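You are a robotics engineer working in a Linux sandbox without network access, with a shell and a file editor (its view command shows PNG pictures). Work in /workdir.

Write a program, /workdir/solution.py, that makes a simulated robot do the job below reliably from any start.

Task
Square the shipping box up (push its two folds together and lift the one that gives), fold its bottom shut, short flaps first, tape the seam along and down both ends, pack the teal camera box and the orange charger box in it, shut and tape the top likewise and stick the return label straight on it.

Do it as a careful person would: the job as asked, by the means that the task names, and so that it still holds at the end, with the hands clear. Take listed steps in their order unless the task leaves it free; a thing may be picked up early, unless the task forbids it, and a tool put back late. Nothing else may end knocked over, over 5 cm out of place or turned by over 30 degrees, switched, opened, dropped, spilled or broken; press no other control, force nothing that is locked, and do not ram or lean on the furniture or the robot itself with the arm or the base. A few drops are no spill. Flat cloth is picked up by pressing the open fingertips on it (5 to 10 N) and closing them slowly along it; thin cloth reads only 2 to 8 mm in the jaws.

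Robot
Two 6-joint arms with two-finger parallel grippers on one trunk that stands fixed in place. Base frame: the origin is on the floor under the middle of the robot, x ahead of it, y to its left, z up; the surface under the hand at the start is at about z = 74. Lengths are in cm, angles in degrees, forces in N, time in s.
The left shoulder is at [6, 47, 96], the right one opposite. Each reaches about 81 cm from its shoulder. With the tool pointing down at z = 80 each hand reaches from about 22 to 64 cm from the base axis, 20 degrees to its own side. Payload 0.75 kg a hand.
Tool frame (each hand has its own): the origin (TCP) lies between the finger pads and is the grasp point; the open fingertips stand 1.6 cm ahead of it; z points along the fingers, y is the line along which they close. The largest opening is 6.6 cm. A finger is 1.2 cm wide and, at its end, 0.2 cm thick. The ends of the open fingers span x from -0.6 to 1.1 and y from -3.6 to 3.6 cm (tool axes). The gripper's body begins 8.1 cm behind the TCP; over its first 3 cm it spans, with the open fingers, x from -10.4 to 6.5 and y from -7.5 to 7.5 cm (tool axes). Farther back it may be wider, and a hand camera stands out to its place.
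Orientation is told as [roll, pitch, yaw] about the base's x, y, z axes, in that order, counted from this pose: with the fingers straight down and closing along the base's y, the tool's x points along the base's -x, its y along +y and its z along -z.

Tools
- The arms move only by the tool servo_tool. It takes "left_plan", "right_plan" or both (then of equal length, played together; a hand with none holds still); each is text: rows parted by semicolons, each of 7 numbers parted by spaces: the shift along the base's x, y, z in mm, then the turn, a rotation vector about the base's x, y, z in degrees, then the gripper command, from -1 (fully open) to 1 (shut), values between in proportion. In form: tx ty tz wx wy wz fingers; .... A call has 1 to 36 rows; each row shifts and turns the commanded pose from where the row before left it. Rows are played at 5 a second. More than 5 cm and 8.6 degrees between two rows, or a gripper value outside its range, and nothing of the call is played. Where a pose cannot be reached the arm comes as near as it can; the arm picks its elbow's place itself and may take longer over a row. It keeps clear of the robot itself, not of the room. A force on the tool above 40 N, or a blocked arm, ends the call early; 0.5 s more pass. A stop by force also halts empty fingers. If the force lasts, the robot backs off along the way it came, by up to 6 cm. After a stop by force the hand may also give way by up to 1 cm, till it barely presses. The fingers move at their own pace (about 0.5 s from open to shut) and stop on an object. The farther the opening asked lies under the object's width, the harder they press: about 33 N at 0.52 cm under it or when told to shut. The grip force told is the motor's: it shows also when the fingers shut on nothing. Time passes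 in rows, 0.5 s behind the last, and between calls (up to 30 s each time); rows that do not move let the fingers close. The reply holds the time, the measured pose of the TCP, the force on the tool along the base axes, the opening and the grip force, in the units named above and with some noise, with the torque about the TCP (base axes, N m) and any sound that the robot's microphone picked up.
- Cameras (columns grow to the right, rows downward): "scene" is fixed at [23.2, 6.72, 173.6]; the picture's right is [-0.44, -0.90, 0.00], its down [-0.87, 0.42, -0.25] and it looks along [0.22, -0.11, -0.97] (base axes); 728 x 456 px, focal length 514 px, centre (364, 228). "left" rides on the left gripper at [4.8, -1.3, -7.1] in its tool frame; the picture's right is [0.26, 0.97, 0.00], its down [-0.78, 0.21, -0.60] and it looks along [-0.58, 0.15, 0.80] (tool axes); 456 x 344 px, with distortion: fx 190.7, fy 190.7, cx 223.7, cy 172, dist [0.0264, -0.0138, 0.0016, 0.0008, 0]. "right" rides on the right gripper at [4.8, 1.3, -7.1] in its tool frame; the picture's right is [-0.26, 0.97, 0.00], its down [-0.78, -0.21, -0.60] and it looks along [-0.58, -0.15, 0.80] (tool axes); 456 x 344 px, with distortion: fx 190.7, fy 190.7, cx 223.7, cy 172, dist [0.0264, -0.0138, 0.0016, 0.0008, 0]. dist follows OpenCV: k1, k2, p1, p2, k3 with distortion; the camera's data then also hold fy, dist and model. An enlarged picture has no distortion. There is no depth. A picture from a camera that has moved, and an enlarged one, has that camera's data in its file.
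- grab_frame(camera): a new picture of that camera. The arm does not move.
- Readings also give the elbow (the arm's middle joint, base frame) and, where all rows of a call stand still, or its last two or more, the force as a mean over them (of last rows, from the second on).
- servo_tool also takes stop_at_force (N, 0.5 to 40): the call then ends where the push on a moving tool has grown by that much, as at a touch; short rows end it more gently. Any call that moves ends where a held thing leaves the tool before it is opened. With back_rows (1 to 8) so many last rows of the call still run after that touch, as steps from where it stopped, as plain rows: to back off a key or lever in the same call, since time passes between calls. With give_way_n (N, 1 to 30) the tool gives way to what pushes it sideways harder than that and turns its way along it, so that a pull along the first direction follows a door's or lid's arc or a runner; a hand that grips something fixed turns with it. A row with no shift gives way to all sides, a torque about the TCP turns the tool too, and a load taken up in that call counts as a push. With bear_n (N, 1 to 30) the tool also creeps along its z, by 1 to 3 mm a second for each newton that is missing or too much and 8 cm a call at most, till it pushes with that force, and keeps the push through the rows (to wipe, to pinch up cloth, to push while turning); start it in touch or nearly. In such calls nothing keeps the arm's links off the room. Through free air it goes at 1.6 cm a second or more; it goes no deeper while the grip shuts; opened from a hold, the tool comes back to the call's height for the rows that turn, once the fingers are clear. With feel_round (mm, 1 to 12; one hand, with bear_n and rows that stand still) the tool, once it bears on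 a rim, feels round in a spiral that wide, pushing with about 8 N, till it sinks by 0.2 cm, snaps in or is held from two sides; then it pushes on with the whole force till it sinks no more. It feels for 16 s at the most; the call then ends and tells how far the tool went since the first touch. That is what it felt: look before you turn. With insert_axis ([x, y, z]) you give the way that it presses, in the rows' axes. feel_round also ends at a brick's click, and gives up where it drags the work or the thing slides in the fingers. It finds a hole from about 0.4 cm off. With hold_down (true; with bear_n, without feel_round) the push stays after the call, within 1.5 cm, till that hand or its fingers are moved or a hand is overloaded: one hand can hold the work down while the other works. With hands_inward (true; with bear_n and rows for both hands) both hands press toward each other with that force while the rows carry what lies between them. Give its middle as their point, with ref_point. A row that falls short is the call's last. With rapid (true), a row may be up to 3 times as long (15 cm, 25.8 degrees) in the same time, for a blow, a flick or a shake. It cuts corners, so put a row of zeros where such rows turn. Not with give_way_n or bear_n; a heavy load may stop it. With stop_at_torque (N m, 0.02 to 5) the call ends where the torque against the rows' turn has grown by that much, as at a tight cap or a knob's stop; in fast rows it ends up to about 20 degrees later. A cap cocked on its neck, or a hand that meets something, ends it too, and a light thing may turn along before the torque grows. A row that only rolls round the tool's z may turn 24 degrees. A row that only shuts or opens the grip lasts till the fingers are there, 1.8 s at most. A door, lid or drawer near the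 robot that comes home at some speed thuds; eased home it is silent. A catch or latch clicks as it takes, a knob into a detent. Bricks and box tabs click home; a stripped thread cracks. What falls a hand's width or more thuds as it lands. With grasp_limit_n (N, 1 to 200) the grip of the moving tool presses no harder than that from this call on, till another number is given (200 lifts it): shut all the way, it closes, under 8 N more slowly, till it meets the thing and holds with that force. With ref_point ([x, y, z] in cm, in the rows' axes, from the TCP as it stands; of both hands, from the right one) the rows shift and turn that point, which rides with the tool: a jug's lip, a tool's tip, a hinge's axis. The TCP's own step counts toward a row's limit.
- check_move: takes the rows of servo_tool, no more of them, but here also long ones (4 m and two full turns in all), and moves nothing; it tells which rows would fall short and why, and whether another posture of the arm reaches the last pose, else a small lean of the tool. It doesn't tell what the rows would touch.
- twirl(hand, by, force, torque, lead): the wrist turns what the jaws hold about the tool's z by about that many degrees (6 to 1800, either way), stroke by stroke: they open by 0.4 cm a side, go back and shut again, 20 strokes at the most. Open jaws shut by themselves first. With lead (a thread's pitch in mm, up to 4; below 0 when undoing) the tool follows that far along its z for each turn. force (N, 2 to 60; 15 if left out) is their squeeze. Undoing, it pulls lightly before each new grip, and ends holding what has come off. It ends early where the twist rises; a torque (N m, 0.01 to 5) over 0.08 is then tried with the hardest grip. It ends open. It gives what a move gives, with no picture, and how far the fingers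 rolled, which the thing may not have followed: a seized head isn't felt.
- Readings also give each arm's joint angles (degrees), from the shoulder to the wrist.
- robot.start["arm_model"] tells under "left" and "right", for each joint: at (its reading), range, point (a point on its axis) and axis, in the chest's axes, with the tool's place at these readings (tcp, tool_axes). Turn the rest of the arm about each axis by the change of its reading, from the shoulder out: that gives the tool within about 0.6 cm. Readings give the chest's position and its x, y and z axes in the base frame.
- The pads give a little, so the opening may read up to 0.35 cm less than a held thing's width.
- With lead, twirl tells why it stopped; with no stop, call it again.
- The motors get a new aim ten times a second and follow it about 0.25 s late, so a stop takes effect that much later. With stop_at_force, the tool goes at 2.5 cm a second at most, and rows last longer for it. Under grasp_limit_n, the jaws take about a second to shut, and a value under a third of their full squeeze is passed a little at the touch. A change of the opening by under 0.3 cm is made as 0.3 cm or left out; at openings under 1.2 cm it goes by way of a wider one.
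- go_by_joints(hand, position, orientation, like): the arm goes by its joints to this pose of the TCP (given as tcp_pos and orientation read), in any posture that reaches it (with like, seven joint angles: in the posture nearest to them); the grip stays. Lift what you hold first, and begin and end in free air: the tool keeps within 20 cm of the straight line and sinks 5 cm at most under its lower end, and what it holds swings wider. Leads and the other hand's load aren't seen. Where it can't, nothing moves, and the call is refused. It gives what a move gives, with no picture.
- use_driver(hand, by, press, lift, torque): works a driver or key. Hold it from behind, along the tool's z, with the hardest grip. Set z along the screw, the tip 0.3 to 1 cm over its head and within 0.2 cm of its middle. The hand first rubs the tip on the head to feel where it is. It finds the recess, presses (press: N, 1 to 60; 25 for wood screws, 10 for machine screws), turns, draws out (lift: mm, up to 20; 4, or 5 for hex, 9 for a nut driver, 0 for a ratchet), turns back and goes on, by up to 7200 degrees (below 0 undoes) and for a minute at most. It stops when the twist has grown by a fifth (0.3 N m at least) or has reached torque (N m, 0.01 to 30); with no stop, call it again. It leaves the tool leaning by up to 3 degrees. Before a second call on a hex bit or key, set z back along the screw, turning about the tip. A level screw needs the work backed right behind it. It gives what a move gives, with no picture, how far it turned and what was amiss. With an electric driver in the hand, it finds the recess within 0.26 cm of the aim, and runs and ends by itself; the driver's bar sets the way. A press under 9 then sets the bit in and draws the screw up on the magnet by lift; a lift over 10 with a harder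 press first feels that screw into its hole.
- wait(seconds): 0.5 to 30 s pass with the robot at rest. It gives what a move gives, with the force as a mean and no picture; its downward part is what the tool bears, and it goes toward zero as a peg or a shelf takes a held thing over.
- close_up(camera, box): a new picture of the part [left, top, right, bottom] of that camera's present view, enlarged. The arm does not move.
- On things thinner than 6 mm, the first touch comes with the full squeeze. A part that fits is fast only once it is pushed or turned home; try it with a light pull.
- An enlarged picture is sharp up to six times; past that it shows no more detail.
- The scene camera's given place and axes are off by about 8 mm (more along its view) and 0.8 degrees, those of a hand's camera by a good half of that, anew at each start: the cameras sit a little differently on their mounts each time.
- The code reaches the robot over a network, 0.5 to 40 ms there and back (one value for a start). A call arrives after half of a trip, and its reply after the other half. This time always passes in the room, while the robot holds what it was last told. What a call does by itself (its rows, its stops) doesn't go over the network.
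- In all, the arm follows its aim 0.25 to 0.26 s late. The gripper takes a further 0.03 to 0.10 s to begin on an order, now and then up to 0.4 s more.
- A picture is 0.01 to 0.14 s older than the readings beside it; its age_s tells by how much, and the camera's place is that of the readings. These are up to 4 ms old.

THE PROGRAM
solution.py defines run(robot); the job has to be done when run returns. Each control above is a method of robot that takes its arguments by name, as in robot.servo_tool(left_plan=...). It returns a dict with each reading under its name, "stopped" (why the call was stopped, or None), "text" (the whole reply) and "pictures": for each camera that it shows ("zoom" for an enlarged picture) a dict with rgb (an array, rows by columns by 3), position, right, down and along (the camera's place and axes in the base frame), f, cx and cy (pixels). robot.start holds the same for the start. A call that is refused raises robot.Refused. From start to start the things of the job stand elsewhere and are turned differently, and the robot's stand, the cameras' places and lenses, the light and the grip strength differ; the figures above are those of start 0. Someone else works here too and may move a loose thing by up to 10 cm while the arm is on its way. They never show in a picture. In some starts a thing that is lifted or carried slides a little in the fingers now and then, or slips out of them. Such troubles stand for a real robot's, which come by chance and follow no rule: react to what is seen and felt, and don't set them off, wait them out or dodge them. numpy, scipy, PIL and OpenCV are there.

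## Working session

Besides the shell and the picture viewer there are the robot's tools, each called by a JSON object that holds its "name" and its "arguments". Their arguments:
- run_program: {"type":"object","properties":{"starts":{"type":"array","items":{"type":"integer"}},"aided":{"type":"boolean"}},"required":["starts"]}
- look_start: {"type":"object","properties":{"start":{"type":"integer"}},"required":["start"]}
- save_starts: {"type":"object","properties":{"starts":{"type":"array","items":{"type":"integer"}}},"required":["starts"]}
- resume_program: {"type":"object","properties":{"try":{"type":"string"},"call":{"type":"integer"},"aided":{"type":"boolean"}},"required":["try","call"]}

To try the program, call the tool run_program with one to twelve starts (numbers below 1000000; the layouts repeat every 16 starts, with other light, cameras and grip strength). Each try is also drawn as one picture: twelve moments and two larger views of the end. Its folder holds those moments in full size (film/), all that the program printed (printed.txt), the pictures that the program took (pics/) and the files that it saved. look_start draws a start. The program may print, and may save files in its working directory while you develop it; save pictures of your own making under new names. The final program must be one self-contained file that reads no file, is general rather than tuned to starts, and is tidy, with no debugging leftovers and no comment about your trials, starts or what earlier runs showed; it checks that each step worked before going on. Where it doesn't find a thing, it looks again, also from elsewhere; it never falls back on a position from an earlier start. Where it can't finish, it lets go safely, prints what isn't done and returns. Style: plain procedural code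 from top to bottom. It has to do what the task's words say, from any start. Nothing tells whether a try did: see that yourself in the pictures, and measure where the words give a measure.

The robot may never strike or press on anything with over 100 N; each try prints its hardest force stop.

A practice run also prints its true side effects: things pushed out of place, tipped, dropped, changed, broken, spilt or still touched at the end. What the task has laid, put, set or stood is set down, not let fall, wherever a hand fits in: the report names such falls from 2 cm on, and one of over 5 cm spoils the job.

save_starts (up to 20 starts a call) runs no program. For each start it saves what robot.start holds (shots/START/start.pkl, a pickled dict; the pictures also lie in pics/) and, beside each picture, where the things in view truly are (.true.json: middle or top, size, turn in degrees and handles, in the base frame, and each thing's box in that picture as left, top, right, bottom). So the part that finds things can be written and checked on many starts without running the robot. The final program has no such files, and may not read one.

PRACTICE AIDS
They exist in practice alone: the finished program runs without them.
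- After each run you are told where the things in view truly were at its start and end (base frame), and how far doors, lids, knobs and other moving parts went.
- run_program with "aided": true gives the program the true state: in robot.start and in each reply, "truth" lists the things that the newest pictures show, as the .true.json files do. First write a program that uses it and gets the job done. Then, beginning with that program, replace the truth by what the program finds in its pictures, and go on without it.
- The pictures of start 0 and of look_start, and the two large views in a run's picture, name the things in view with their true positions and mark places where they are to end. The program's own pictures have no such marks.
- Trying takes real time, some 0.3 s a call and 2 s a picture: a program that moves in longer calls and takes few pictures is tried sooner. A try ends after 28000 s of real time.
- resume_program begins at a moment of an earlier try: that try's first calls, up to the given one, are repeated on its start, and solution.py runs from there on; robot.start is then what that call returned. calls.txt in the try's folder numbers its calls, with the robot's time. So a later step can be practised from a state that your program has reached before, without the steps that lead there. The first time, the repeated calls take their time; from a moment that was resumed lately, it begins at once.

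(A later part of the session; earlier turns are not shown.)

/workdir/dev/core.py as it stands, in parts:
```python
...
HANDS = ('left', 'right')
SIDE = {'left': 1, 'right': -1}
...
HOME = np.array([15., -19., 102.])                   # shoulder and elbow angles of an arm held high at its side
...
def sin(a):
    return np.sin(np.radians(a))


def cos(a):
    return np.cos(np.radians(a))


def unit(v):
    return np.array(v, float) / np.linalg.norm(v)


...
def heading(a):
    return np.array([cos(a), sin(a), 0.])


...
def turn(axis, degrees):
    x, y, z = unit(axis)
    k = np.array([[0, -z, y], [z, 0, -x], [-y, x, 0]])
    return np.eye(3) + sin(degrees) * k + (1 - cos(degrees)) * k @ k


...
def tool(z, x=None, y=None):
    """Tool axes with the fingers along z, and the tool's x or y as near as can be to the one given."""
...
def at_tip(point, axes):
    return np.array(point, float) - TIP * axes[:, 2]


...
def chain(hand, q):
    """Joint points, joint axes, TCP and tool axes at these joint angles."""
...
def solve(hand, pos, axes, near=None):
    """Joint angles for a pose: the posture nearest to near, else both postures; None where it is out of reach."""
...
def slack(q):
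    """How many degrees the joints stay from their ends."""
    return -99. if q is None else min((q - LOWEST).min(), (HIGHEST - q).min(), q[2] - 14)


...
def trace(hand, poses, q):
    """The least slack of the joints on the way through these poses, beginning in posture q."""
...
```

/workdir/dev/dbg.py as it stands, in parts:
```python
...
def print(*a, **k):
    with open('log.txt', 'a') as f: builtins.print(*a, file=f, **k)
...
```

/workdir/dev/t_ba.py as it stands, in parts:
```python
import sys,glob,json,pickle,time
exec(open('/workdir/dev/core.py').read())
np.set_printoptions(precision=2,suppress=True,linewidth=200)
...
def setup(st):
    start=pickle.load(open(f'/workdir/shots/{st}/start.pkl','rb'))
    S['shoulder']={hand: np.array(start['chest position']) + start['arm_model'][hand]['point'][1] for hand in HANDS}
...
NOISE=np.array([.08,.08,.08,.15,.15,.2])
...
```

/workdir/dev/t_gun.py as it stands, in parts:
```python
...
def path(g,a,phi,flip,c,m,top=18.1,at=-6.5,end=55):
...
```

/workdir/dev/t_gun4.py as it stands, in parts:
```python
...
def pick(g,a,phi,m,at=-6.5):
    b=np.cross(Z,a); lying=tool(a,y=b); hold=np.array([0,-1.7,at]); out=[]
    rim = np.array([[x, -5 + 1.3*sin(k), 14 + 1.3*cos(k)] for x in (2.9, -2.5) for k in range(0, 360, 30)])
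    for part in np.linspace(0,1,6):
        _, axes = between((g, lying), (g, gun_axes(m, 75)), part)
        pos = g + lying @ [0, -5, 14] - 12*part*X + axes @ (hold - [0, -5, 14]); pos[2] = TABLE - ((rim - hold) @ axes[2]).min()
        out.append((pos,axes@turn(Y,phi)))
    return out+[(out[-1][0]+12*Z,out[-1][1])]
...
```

View /workdir/pics/m.png

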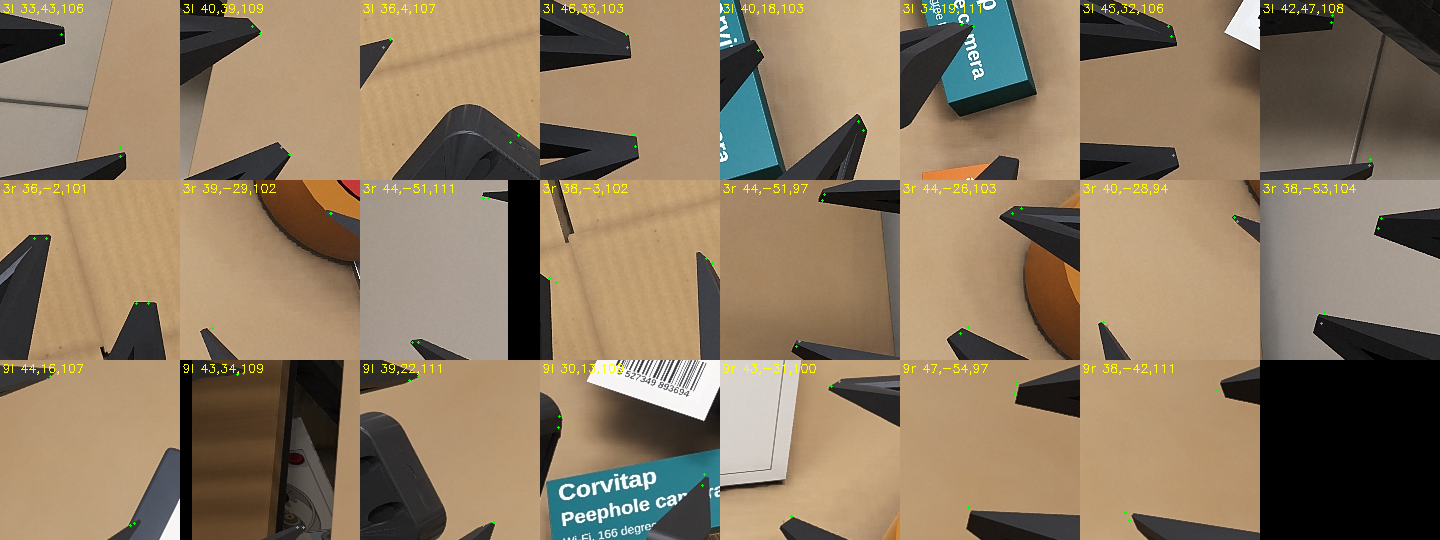

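```bash
cd /workdir; cat > dev/t_design.py <<'E'
import sys; sys.path.insert(0,'/workdir/dev')
from t_ba import *
setup(3); rng=np.random.default_rng(int(sys.argv[3])); L=np.array([73,-12,87.]); N=int(sys.argv[1]); flips=int(sys.argv[2])
def sk(v): return np.array([[0,-v[2],v[1]],[v[2],0,-v[0]],[-v[1],v[0],0]])
def info(h,q):
    k=HANDS.index(h); P,A,t,m=chain(h,q); eye=t+m@[4.8,-1.3*SIDE[h],-7.1]; r=np.pi/180
    Jq=np.vstack([np.cross(A,L-P).T*r,A.T]); Jm=np.block([[m,-sk(L-eye)@m*r],[np.zeros((3,3)),m]])
    J=np.zeros((6,30)); J[:,6*k:6*k+6]=Jq; J[:,12+6*k:18+6*k]=Jm; J[:,24:]=-np.eye(6)
    C=Jq@np.diag(NOISE**2)@Jq.T+np.diag([.03]*3+[.07]*3)**2
    return J.T@np.linalg.solve(C,J)
def cands(h,n):
    out=[]; s=SIDE[h]
    while len(out)<n:
        tip=np.array([rng.integers(26,45),s*rng.integers(-4,50),rng.integers(90,122)],float); roll=rng.integers(-12,12)*15
        d=unit(L-tip); R=turn(d,roll)@tool(d,y=Z)@turn(Y,12); p=at_tip(tip,R); both=solve(h,p,R)
        if both is None or np.linalg.norm(L-tip)<36 or d@[.81,0,-.59]<.55: continue
        q=both[rng.integers(2) if flips else 0]; W=chain(h,q)[0][3]
        if slack(q)<15 or abs(q[4])<22 or q[2]>142 or q[2]<55 or W[0]<15 or abs(W[1])>60 or min((p+R@k)[2] for k in([-10.4,0,-10],[6.5,0,-8],[0,7.5,-8],[0,-7.5,-8],[0,0,-24]))<89: continue
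        out.append((tip,roll,q,info(h,q)))
    return out
T=[]
for h in HANDS:
    k=HANDS.index(h); n=0
    while n<25:
        tip=np.array([rng.uniform(30,54),SIDE[h]*rng.uniform(-10,45),rng.uniform(75,90)]); z=-Z*cos(a:=rng.uniform(0,70))+heading(rng.uniform(-100,100))*sin(a); R=tool(z,x=rng.normal(size=3)); b=solve(h,at_tip(tip,R),R)
        if b is None or slack(b[0])<5: continue
        n+=1; P,A,t,m=chain(h,b[0]); J=np.zeros((3,30)); J[:,6*k:6*k+6]=np.cross(A,tip-P).T*np.pi/180; J2=J.copy(); J2[:2,24:]=-np.hstack([np.eye(3),-sk(tip-L)*np.pi/180])[:2]; T.append(J2)
T=np.vstack(T); W=T.T@T/50
I0=np.diag(1/np.r_[[1.5,1,1,4,4,4]*2,([.3]*3+[.4]*3)*2,[30]*6]**2)
C={h:cands(h,500) for h in HANDS}; pick={h:list(rng.integers(500,size=N)) for h in HANDS}
cost=lambda I:np.sqrt(np.trace(np.linalg.solve(I,W)))
for it in range(4):
    for h in HANDS:
        for i in range(N):
            I=I0+sum(C[g][j][3] for g in HANDS for n,j in enumerate(pick[g]) if (g,n)!=(h,i)); pick[h][i]=int(np.argmin([cost(I+c[3]) for c in C[h]]))
I=I0+sum(C[g][j][3] for g in HANDS for j in pick[g]); print(N,flips,'rms tip',cost(I),np.sqrt(np.diag(np.linalg.inv(I)))[:12])
if len(sys.argv)>4:
    for h in HANDS:
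        for j in sorted(pick[h],key=lambda j:C[h][j][2][0]): print(h,C[h][j][0],C[h][j][1],C[h][j][2].round())
E
for a in "4 0" "6 0" "6 1" "8 0"; do python3 dev/t_design.py $a 1; done; python3 dev/t_design.py 6 0 2 v
```

```text
4 0 rms tip 0.13784046413083936 [0.1  0.09 0.12 0.09 0.09 0.42 0.1  0.13 0.16 0.11 0.1  0.42]
6 0 rms tip 0.11014006083574751 [0.08 0.07 0.1  0.07 0.08 0.41 0.08 0.09 0.11 0.07 0.08 0.41]
6 1 rms tip 0.11181791605105301 [0.09 0.08 0.1  0.07 0.07 0.41 0.09 0.1  0.13 0.07 0.07 0.41]
8 0 rms tip 0.09475922652915379 [0.07 0.07 0.09 0.06 0.06 0.41 0.08 0.07 0.08 0.06 0.06 0.41]
6 0 rms tip 0.11015261923377699 [0.08 0.07 0.1  0.07 0.07 0.41 0.09 0.08 0.11 0.07 0.07 0.41]
left [ 28.  46. 118.] -75 [ -50.  -37.  114.   57.  104. -101.]
left [ 43.  38. 103.] 120 [-21.   4. 129.  89.  83.  18.]
left [44. 28. 94.] -120 [   2.    8.  136.  105.   56. -111.]
left [ 42.   1. 117.] 150 [ 59.  12.  67. -25.  50. 158.]
left [42.  6. 92.] -45 [  63.   25.  115. -119.   47.   97.]
left [ 36.  -1. 113.] 15 [ 76.  26.  57. -58.  79. -37.]
right [ 32. -47. 118.] 105 [-52. -39. 126.  72.  90. 107.]
right [ 43. -41.  92.] -60 [ -23.   10.  141.   96.   67. -118.]
right [ 40. -29. 106.] 165 [ 41. -27. 138. -80.  25. -20.]
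right [ 42.  -1. 103.] -45 [ 69.  35.  58. -56.  79. 137.]
right [ 37.  -4. 103.] -165 [ 75.  38.  58. -63.  97.  20.]
right [37.  0. 96.] 45 [  79.   46.   74.  -86.   87. -104.]
```

```bash
cd /workdir; cat > dev/t_design2.py <<'E'
import sys,itertools; sys.argv=['',6,0,int(sys.argv[1])]
src=open('/workdir/dev/t_design.py').read().split("C={h:cands")[0]; exec(src)
G=np.array([[-10.4,0,-10],[6.5,0,-8],[0,7.5,-8],[0,-7.5,-8],[0,0,-24],[0,3.6,1.6],[0,-3.6,1.6]])
def post(h,v):
    s=SIDE[h]; tip=np.array([v[0],s*v[1],v[2]],float); d=unit(L-tip); R=turn(d,s*v[3])@tool(d,y=Z)@turn(Y,12); p=at_tip(tip,R); b=solve(h,p,R)
    if b is None or np.linalg.norm(L-tip)<35 or d@[.81,0,-.59]<.52: return None
    q=b[0]; W=chain(h,q)[0][3]
    if slack(q)<15 or abs(q[4])<22 or q[2]>142 or q[2]<52 or W[0]<15 or abs(W[1])>(56 if s<0 else 61) or (p+G@R.T)[:,2].min()<90: return None
    return q
C=[]
while len(C)<500:
    v=(rng.integers(13,22)*2,rng.integers(0,23)*2,rng.integers(45,61)*2,rng.integers(-12,12)*15); qs=[post(h,v) for h in HANDS]
    if qs[0] is not None and qs[1] is not None: C.append((v,qs,info('left',qs[0])+info('right',qs[1])))
cost=lambda I:np.sqrt(np.trace(np.linalg.solve(I,W))); pick=list(rng.integers(500,size=6))
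for it in range(4):
    for i in range(6):
        I=I0+sum(C[j][2] for n,j in enumerate(pick) if n!=i); pick[i]=int(np.argmin([cost(I+c[2]) for c in C]))
print(cost(I0+sum(C[j][2] for j in pick)))
def pts(h,q): P,A,t,m=chain(h,q); return t+G@m.T
def leg(a,b):
    P=np.array([[pts(h,a[k]+(b[k]-a[k])*t) for k,h in enumerate(HANDS)] for t in np.linspace(0,1,9)])
    gap=np.linalg.norm(P[:,0,:,None]-P[:,1,None],axis=-1).min()
    return P[...,2].min(),P[...,0].max(),np.abs(P[...,1]).max(),gap,max(np.abs(a[k]-b[k]).max() for k in(0,1))
best=None; home=[np.r_[HOME,0,80,30]]*2
for o in itertools.permutations(pick):
    if sum(C[j][0][1] for j in o[:3])<sum(C[j][0][1] for j in o[3:]): continue
    if min(C[a][0][1]+C[b][0][1] for a,b in zip(o,o[::-1]))<24: continue
    seq=[home]+[(C[a][1][0],C[b][1][1]) for a,b in zip(o,o[::-1])]; seq.append([np.r_[HOME,q[3:]] for q in seq[-1]])
    R=np.array([leg(a,b) for a,b in zip(seq,seq[1:])]); sc=min(R[:,0].min()-88,0)*100+min(50-R[:,1].max(),0)*50+min(R[:,3].min()-14,0)*50-R[:,4].sum()
    if best is None or sc>best[0]: best=(sc,o,R)
print(best[0],[tuple(map(int,C[j][0])) for j in best[1]]); R=best[2]; print(R[:,0].min(),R[:,1].max(),R[:,2].max(),R[:,3].min())
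E
for s in 1 2 3; do python3 dev/t_design2.py $s; done
```

```text
0.11924488256262487
-1098.2312603236298 [(40, 12, 118, -165), (34, 44, 114, 75), (42, 42, 112, -105), (42, 0, 104, 30), (38, 8, 96, -150), (38, 16, 96, 0)]
88.78551919562196 52.395406657587834 64.05822229373906 25.392953549656756
0.11702427391731071
-1004.9191128402686 [(42, 42, 106, -120), (30, 44, 118, 75), (38, 12, 120, -165), (40, 18, 100, -15), (40, 0, 96, -15), (40, 4, 96, 150)]
88.69335703884283 53.833749123563095 64.94341829909874 17.997449760754932Traceback (most recent call last):
  File "/workdir/dev/t_design2.py", line 12, in <module>
    v=(rng.integers(13,22)*2,rng.integers(0,23)*2,rng.integers(45,61)*2,rng.integers(-12,12)*15); qs=[post(h,v) for h in HANDS]
                                                                                                      ~~~~^^^^^
  File "/workdir/dev/t_design2.py", line 5, in post
    s=SIDE[h]; tip=np.array([v[0],s*v[1],v[2]],float); d=unit(L-tip); R=turn(d,s*v[3])@tool(d,y=Z)@turn(Y,12); p=at_tip(tip,R); b=solve(h,p,R)
                                                                                                                                  ~~~~~^^^^^^^
  File "<string>", line 107, in solve
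ValueError: math domain error
```

```bash
cd /workdir && wc -l dev/core.py dev/steps.py dev/stub.py dev/dbg.py && cat dev/core.py
```

```text
  343 dev/core.py
  467 dev/steps.py
   38 dev/stub.py
  132 dev/dbg.py
  980 total
import math

import cv2
import numpy as np
from scipy import ndimage, optimize
from scipy.spatial.transform import Rotation

HANDS = ('left', 'right')
SIDE = {'left': 1, 'right': -1}
X, Y, Z = np.eye(3)
DOWN = np.diag([-1., 1., -1.])
FREE = np.zeros(3)
EMPTY = (0., FREE, FREE)                    # a hand's load: its weight, its middle and the point that it pushes with
OPEN, SHUT = -1., 1.
TIP = 1.6                                   # fingertips ahead of the TCP
UPPER, FORE, WRIST, CRANK = 30.585, 30., 20., 11.23
LOWEST = np.array([-175, -104, 2, -175, -105, -175.])
HIGHEST = np.array([175, 70, 178, 175, 126, 175.])
HOME = np.array([15., -19., 102.])                   # shoulder and elbow angles of an arm held high at its side
FRICTION = np.array([.2, .48, .48, .2, .24, .2])     # degrees that a moving joint trails its aim
SAG = np.array([0, .02, .012, .02, .02, 0])          # degrees per cm of lever under gravity
GIVE = np.array([.5, .27, .21, .7, .45, 5.]) / 100     # degrees that a joint yields per N cm
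S = {}                                      # what the program knows at the moment


# ---------------------------------------------------------------- geometry

def sin(a):
    return np.sin(np.radians(a))


def cos(a):
    return np.cos(np.radians(a))


def unit(v):
    return np.array(v, float) / np.linalg.norm(v)


def wrap(a, period=360.):
    return (a + period / 2) % period - period / 2


def heading(a):
    return np.array([cos(a), sin(a), 0.])


def bearing(v):
    return math.degrees(math.atan2(v[1], v[0]))


def turn(axis, degrees):
    x, y, z = unit(axis)
    k = np.array([[0, -z, y], [z, 0, -x], [-y, x, 0]])
    return np.eye(3) + sin(degrees) * k + (1 - cos(degrees)) * k @ k


def turn_between(a, b):
    return Rotation.from_matrix(b @ a.T).as_rotvec(degrees=True)


def tool(z, x=None, y=None):
    """Tool axes with the fingers along z, and the tool's x or y as near as can be to the one given."""
    z = unit(z)
    if x is None:
        x = np.cross(y, z)
    x = unit(x - z * (np.array(x) @ z))
    return np.column_stack([x, np.cross(z, x), z])


def at_tip(point, axes):
    return np.array(point, float) - TIP * axes[:, 2]


def gap(width):
    return 1 - 2 * width / 6.6


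# ---------------------------------------------------------------- arms

def chain(hand, q):
    """Joint points, joint axes, TCP and tool axes at these joint angles."""
    s = SIDE[hand]
    shoulder = S['shoulder'][hand]
    m = turn(Z, -s * q[0])
    axes = [-s * Z, m[:, 1], m[:, 1]]
    elbow = shoulder + UPPER * m @ [sin(q[1] + CRANK), 0, cos(q[1] + CRANK)]
    m = m @ turn(Y, q[1] + q[2])
    axes.append(-s * m[:, 2])
    wrist = elbow + FORE * m[:, 2]
    m = m @ turn(Z, -s * q[3])
    axes.append(m[:, 1])
    m = m @ turn(Y, q[4])
    axes.append(-s * m[:, 2])
    m = m @ turn(Z, -s * q[5])
    return np.array([shoulder, shoulder, elbow, wrist, wrist, wrist]), np.array(axes), wrist + WRIST * m[:, 2], m


def solve(hand, pos, axes, near=None):
    """Joint angles for a pose: the posture nearest to near, else both postures; None where it is out of reach."""
    s = SIDE[hand]
    d = pos - WRIST * axes[:, 2] - S['shoulder'][hand]
    reach = np.linalg.norm(d)
    if reach > UPPER + FORE - .1:
        return None
    slope = math.degrees(math.acos(d[2] / reach))
    q1 = slope - CRANK - math.degrees(math.acos((UPPER ** 2 + reach ** 2 - FORE ** 2) / (2 * UPPER * reach)))
    q2 = slope - q1 + math.degrees(math.acos((FORE ** 2 + reach ** 2 - UPPER ** 2) / (2 * FORE * reach)))
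    m = (turn(Z, bearing(d)) @ turn(Y, q1 + q2)).T @ axes
    q3, q4, q5 = -s * bearing(m[:, 2]), math.degrees(math.acos(np.clip(m[2, 2], -1, 1))), -s * bearing([-m[2, 0], m[2, 1]])
    both = np.array([[-s * bearing(d), q1, q2, q3, q4, q5], [-s * bearing(d), q1, q2, wrap(q3 + 180), -q4, wrap(q5 + 180)]])
    if near is None:
        return both
    both = near + wrap(both - near)
    return both[np.abs(both - near).sum(1).argmin()]


def slack(q):
    """How many degrees the joints stay from their ends."""
    return -99. if q is None else min((q - LOWEST).min(), (HIGHEST - q).min(), q[2] - 14)


def between(a, b, part):
    return a[0] + (b[0] - a[0]) * part, Rotation.from_rotvec(turn_between(a[1], b[1]) * part, degrees=True).as_matrix() @ a[1]


def trace(hand, poses, q):
    """The least slack of the joints on the way through these poses, beginning in posture q."""
    least = slack(q)
    for a, b in zip(poses, poses[1:]):
        count = 1 + int(max(np.linalg.norm(b[0] - a[0]) / 3, np.linalg.norm(turn_between(a[1], b[1])) / 8))
        for k in range(count):
            q, last = solve(hand, *between(a, b, (k + 1) / count), q), q
            if q is None:
                return -99.
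            least = min(least, slack(q), 45 - np.abs(q - last).max())
    return least


def posture(hand, poses):
    """The posture at the first of these poses from which the arm gets through them best, and its slack."""
    both = solve(hand, *poses[0][:2])
    if both is None:
        return None, -99.
    slacks = [trace(hand, poses, q) for q in both]
    best = np.argmax([min(least, 12) - .01 * np.abs(q - S['joints'][hand]).sum() for q, least in zip(both, slacks)])
    return both[best], slacks[best]


def leaning(hand, tip, axes, spare=3):
    """These tool axes, leant toward the shoulder as far as it takes to bring the fingertips to tip."""
    about = np.cross(tip - S['shoulder'][hand], Z)
    for angle in range(0, 70, 2):
        leant = turn(about, angle) @ axes
        if posture(hand, [(at_tip(tip, leant), leant)])[1] > spare:
            return leant
    return axes


def joints(hand):
    return np.delete(np.array(S['now'][hand + '_joint angles'], float), 2) + S['offset'][hand]


def pose(hand):
    """The TCP and the tool axes, put right by what is known of the joints' zero points."""
    q = joints(hand)
    (pos, axes), true, read = reading(hand), chain(hand, q)[2:], chain(hand, q - S['offset'][hand])[2:]
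    return pos + true[0] - read[0], true[1] @ read[1].T @ axes


def call(name, **arguments):
    reply = getattr(S['robot'], name)(**arguments)
    if 'left_tcp_pos' in reply:
        S['now'] = reply
    return reply


def aim_for(hand, pos, axes, push):
    """The command that brings a soft arm to this pose and makes it push there with this force."""
    last = S['joints'][hand]
    q = solve(hand, pos, axes, last)
    if q is None:
        return pos, axes
    points, joint_axes, tcp, m = chain(hand, q)
    weight, middle, nose = S['load'][hand]
    own, load, levers = (np.cross(joint_axes, tcp + m @ at - points) for at in (FREE, middle, nose))
    change = q - last + .3 * GIVE * (levers @ (push - S['push'][hand]))
    S['joints'][hand], S['push'][hand] = q, push
    S['lead'][hand] = np.clip(S['lead'][hand] + 3 * change, -FRICTION, FRICTION)
    return chain(hand, q - S['offset'][hand] + S['lead'][hand] + SAG * own[:, 2] + GIVE * (levers @ push + weight * load[:, 2]))[2:]


def resync(hand):
    """After a stop the commanded pose is the one that is read."""
    S['aim'][hand], S['goal'][hand], S['joints'][hand] = reading(hand), pose(hand), joints(hand)
    S['lead'][hand], S['push'][hand] = np.zeros(6), FREE


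def row_to(hand, pos, axes, grip, push):
    aim = aim_for(hand, pos, axes, push)
    shift, twist = aim[0] - S['aim'][hand][0], turn_between(S['aim'][hand][1], aim[1])
    part = min(1., 4.95 / max(np.linalg.norm(shift), 1e-9), 8.5 / max(np.linalg.norm(twist), 1e-9))
    S['aim'][hand] = (S['aim'][hand][0] + part * shift,
                      Rotation.from_rotvec(part * twist, degrees=True).as_matrix() @ S['aim'][hand][1])
    S['goal'][hand], S['grip'][hand] = (pos, axes), grip
    return ' '.join('%.3f' % v for v in (*(10 * part * shift), *(part * twist), grip))


def move(step=3.5, twist=7., left=None, right=None, **options):
    """Take one hand or both through lists of (TCP, axes, grip, push); what is None or left out stays as it is."""
    ways = {hand: way for hand, way in zip(HANDS, (left, right)) if way}
    last = {hand: (*S['goal'][hand], S['grip'][hand], S['push'][hand]) for hand in ways}
    rows = []
    for i in range(max(len(way) for way in ways.values())):
        ends, count = {}, 1
        for hand, way in ways.items():
            given = (*way[min(i, len(way) - 1)], None, None, None)
            ends[hand] = [old if new is None else new for old, new in zip(last[hand], given)]
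            count = max(count, np.linalg.norm(ends[hand][0] - last[hand][0]) / step,
                        np.linalg.norm(turn_between(last[hand][1], ends[hand][1])) / twist,
                        np.linalg.norm(ends[hand][3] - last[hand][3]) / 4)
        count = math.ceil(count - 1e-6)
        for k in range(1, count + 1):
            rows.append({hand: (*between(last[hand], end, k / count), end[2], last[hand][3] + (end[3] - last[hand][3]) * k / count)
                         for hand, end in ends.items()})
        last = ends
    for first in range(0, len(rows), 36):
        reply = call('servo_tool', **{hand + '_plan': ';'.join(row_to(hand, *row[hand]) for row in rows[first:first + 36])
                                      for hand in ways}, **options)
        if reply['stopped'] or 'out of reach' in reply['text']:
            for hand in ways:
                resync(hand)
            break
    return reply


def go(hand, pos=None, axes=None, grip=None, push=None, **options):
    return move(**{hand: [(pos, axes, grip, push)]}, **options)


def shift(hand, by, **options):
    return go(hand, S['goal'][hand][0] + by, **options)


def set_grip(hand, grip, rows=3, **options):
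    return move(**{hand: [(None, None, grip)] * rows}, **options)


def force(hand):
    return np.array(S['now'][hand + '_contact_force'], float)


def touch(hand, way=-Z, reach=4., step=.25):
    """Feel along this way in short steps till the hand is held up; gives the TCP there, or None."""
    behind, borne = [], []
    for _ in range(int(reach / step)):
        stopped = shift(hand, step * way)['stopped']
        behind.append((S['goal'][hand][0] - pose(hand)[0]) @ way)
        borne.append(-force(hand) @ way)
        if stopped or borne[-1] > 20 or (behind[-1] - min(behind) > .25 and borne[-1] > max(min(borne) + 4, 10)):
            go(hand, S['goal'][hand][0] - way * behind[-1])
            return S['goal'][hand][0]
    return None


def by_joints(hand, q):
    """Send the arm to these joint angles, which also clears any drift of the commanded pose; tells whether it went."""
    like = q - S['offset'][hand]
    pos, axes = chain(hand, like)[2:]
    try:
        call('go_by_joints', hand=hand, position=pos.tolist(), like=np.insert(like, 2, 0).tolist(),
             orientation=Rotation.from_matrix(axes @ DOWN).as_euler('xyz', degrees=True).tolist())
    except S['robot'].Refused as e:
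        print('refused', hand, f1(q), str(e)[:100]); D['n'] += 1
        return False
    resync(hand)
    return True


def swing(hand, q):
    """At the high place, turn the wrist to these angles; a flip is made by the joints, with the wrist nearly straight."""
    twist, bend, roll = S['joints'][hand][3:]
    if bend * q[4] < 0 or abs(twist - q[3]) > 100:
        zero = S['offset'][hand][4]
        glide(**{hand: np.append(HOME, (twist, zero + math.copysign(15, bend), roll))})
        any(by_joints(hand, np.append(HOME, (q[3], zero + math.copysign(bent, q[4]), q[5]))) for bent in (12, 6, 20))
    glide(**{hand: np.append(HOME, q[3:])})
    (pos, axes), goal = pose(hand), S['goal'][hand]
    if np.linalg.norm(pos - goal[0]) > .7 or np.linalg.norm(turn_between(axes, goal[1])) > 1.6:
        by_joints(hand, np.append(HOME, q[3:])); print('resync', hand, f1(pos - goal[0]), f1(turn_between(axes, goal[1])))


def begin(robot):
    start = robot.start
    S.update(robot=robot, now=start, aim={}, goal={}, joints={}, lead={}, push={}, grip=dict.fromkeys(HANDS, OPEN))
    S['shoulder'] = {hand: np.array(start['chest position']) + start['arm_model'][hand]['point'][1] for hand in HANDS}
    S['offset'] = dict.fromkeys(HANDS, np.zeros(6))
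    S['load'] = dict.fromkeys(HANDS, EMPTY)
    S['scene'] = start['pictures']['scene']
    for hand in HANDS:
        resync(hand)


def glide(**targets):
    """Take the arms to these joint angles, each joint turning evenly."""
    count = max(math.ceil(np.abs(q - S['joints'][hand]).max() / 12) for hand, q in targets.items())
    ways = {hand: [chain(hand, S['joints'][hand] + (q - S['joints'][hand]) * (k + 1) / count)[2:] for k in range(count)]
            for hand, q in targets.items() if np.abs(q - S['joints'][hand]).max() > 1}
    if ways:
        move(**ways, step=4.5, twist=8)


def park(*hands):
    glide(**{hand: np.append(HOME, S['joints'][hand][3:]) for hand in hands})


def ready(**ways):
    """By way of the high place at their sides, bring hands to the first of these poses, in the posture that suits the rest."""
    postures = {hand: posture(hand, way)[0] for hand, way in ways.items()}
    park(*ways)
    for hand, q in postures.items():
        swing(hand, q)
    glide(**postures)


def reading(hand):
    """The TCP and the tool axes as they are read."""
    now = S['now']
    return (np.array(now[hand + '_tcp_pos'], float),
            Rotation.from_euler('xyz', now[hand + '_orientation'], degrees=True).as_matrix() @ DOWN)


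def plough(hand, poses, most=12., close=.8):
    """Go through these poses against something that resists, pushing the harder the farther the hand stays behind."""
    for pos, axes in poses:
        for _ in range(4):
            points, joint_axes, tcp, _ = chain(hand, S['joints'][hand])
            levers = np.cross(joint_axes, tcp - points)
            softness = levers.T @ (np.radians(GIVE)[:, None] * levers) + .1 * np.eye(3)
            push = S['push'][hand] + np.linalg.solve(softness, S['goal'][hand][0] - pose(hand)[0])
            go(hand, pos, axes, push=push * min(1, most / np.linalg.norm(push)), step=1.)
            if np.linalg.norm(pos - pose(hand)[0]) < close:
                break
```

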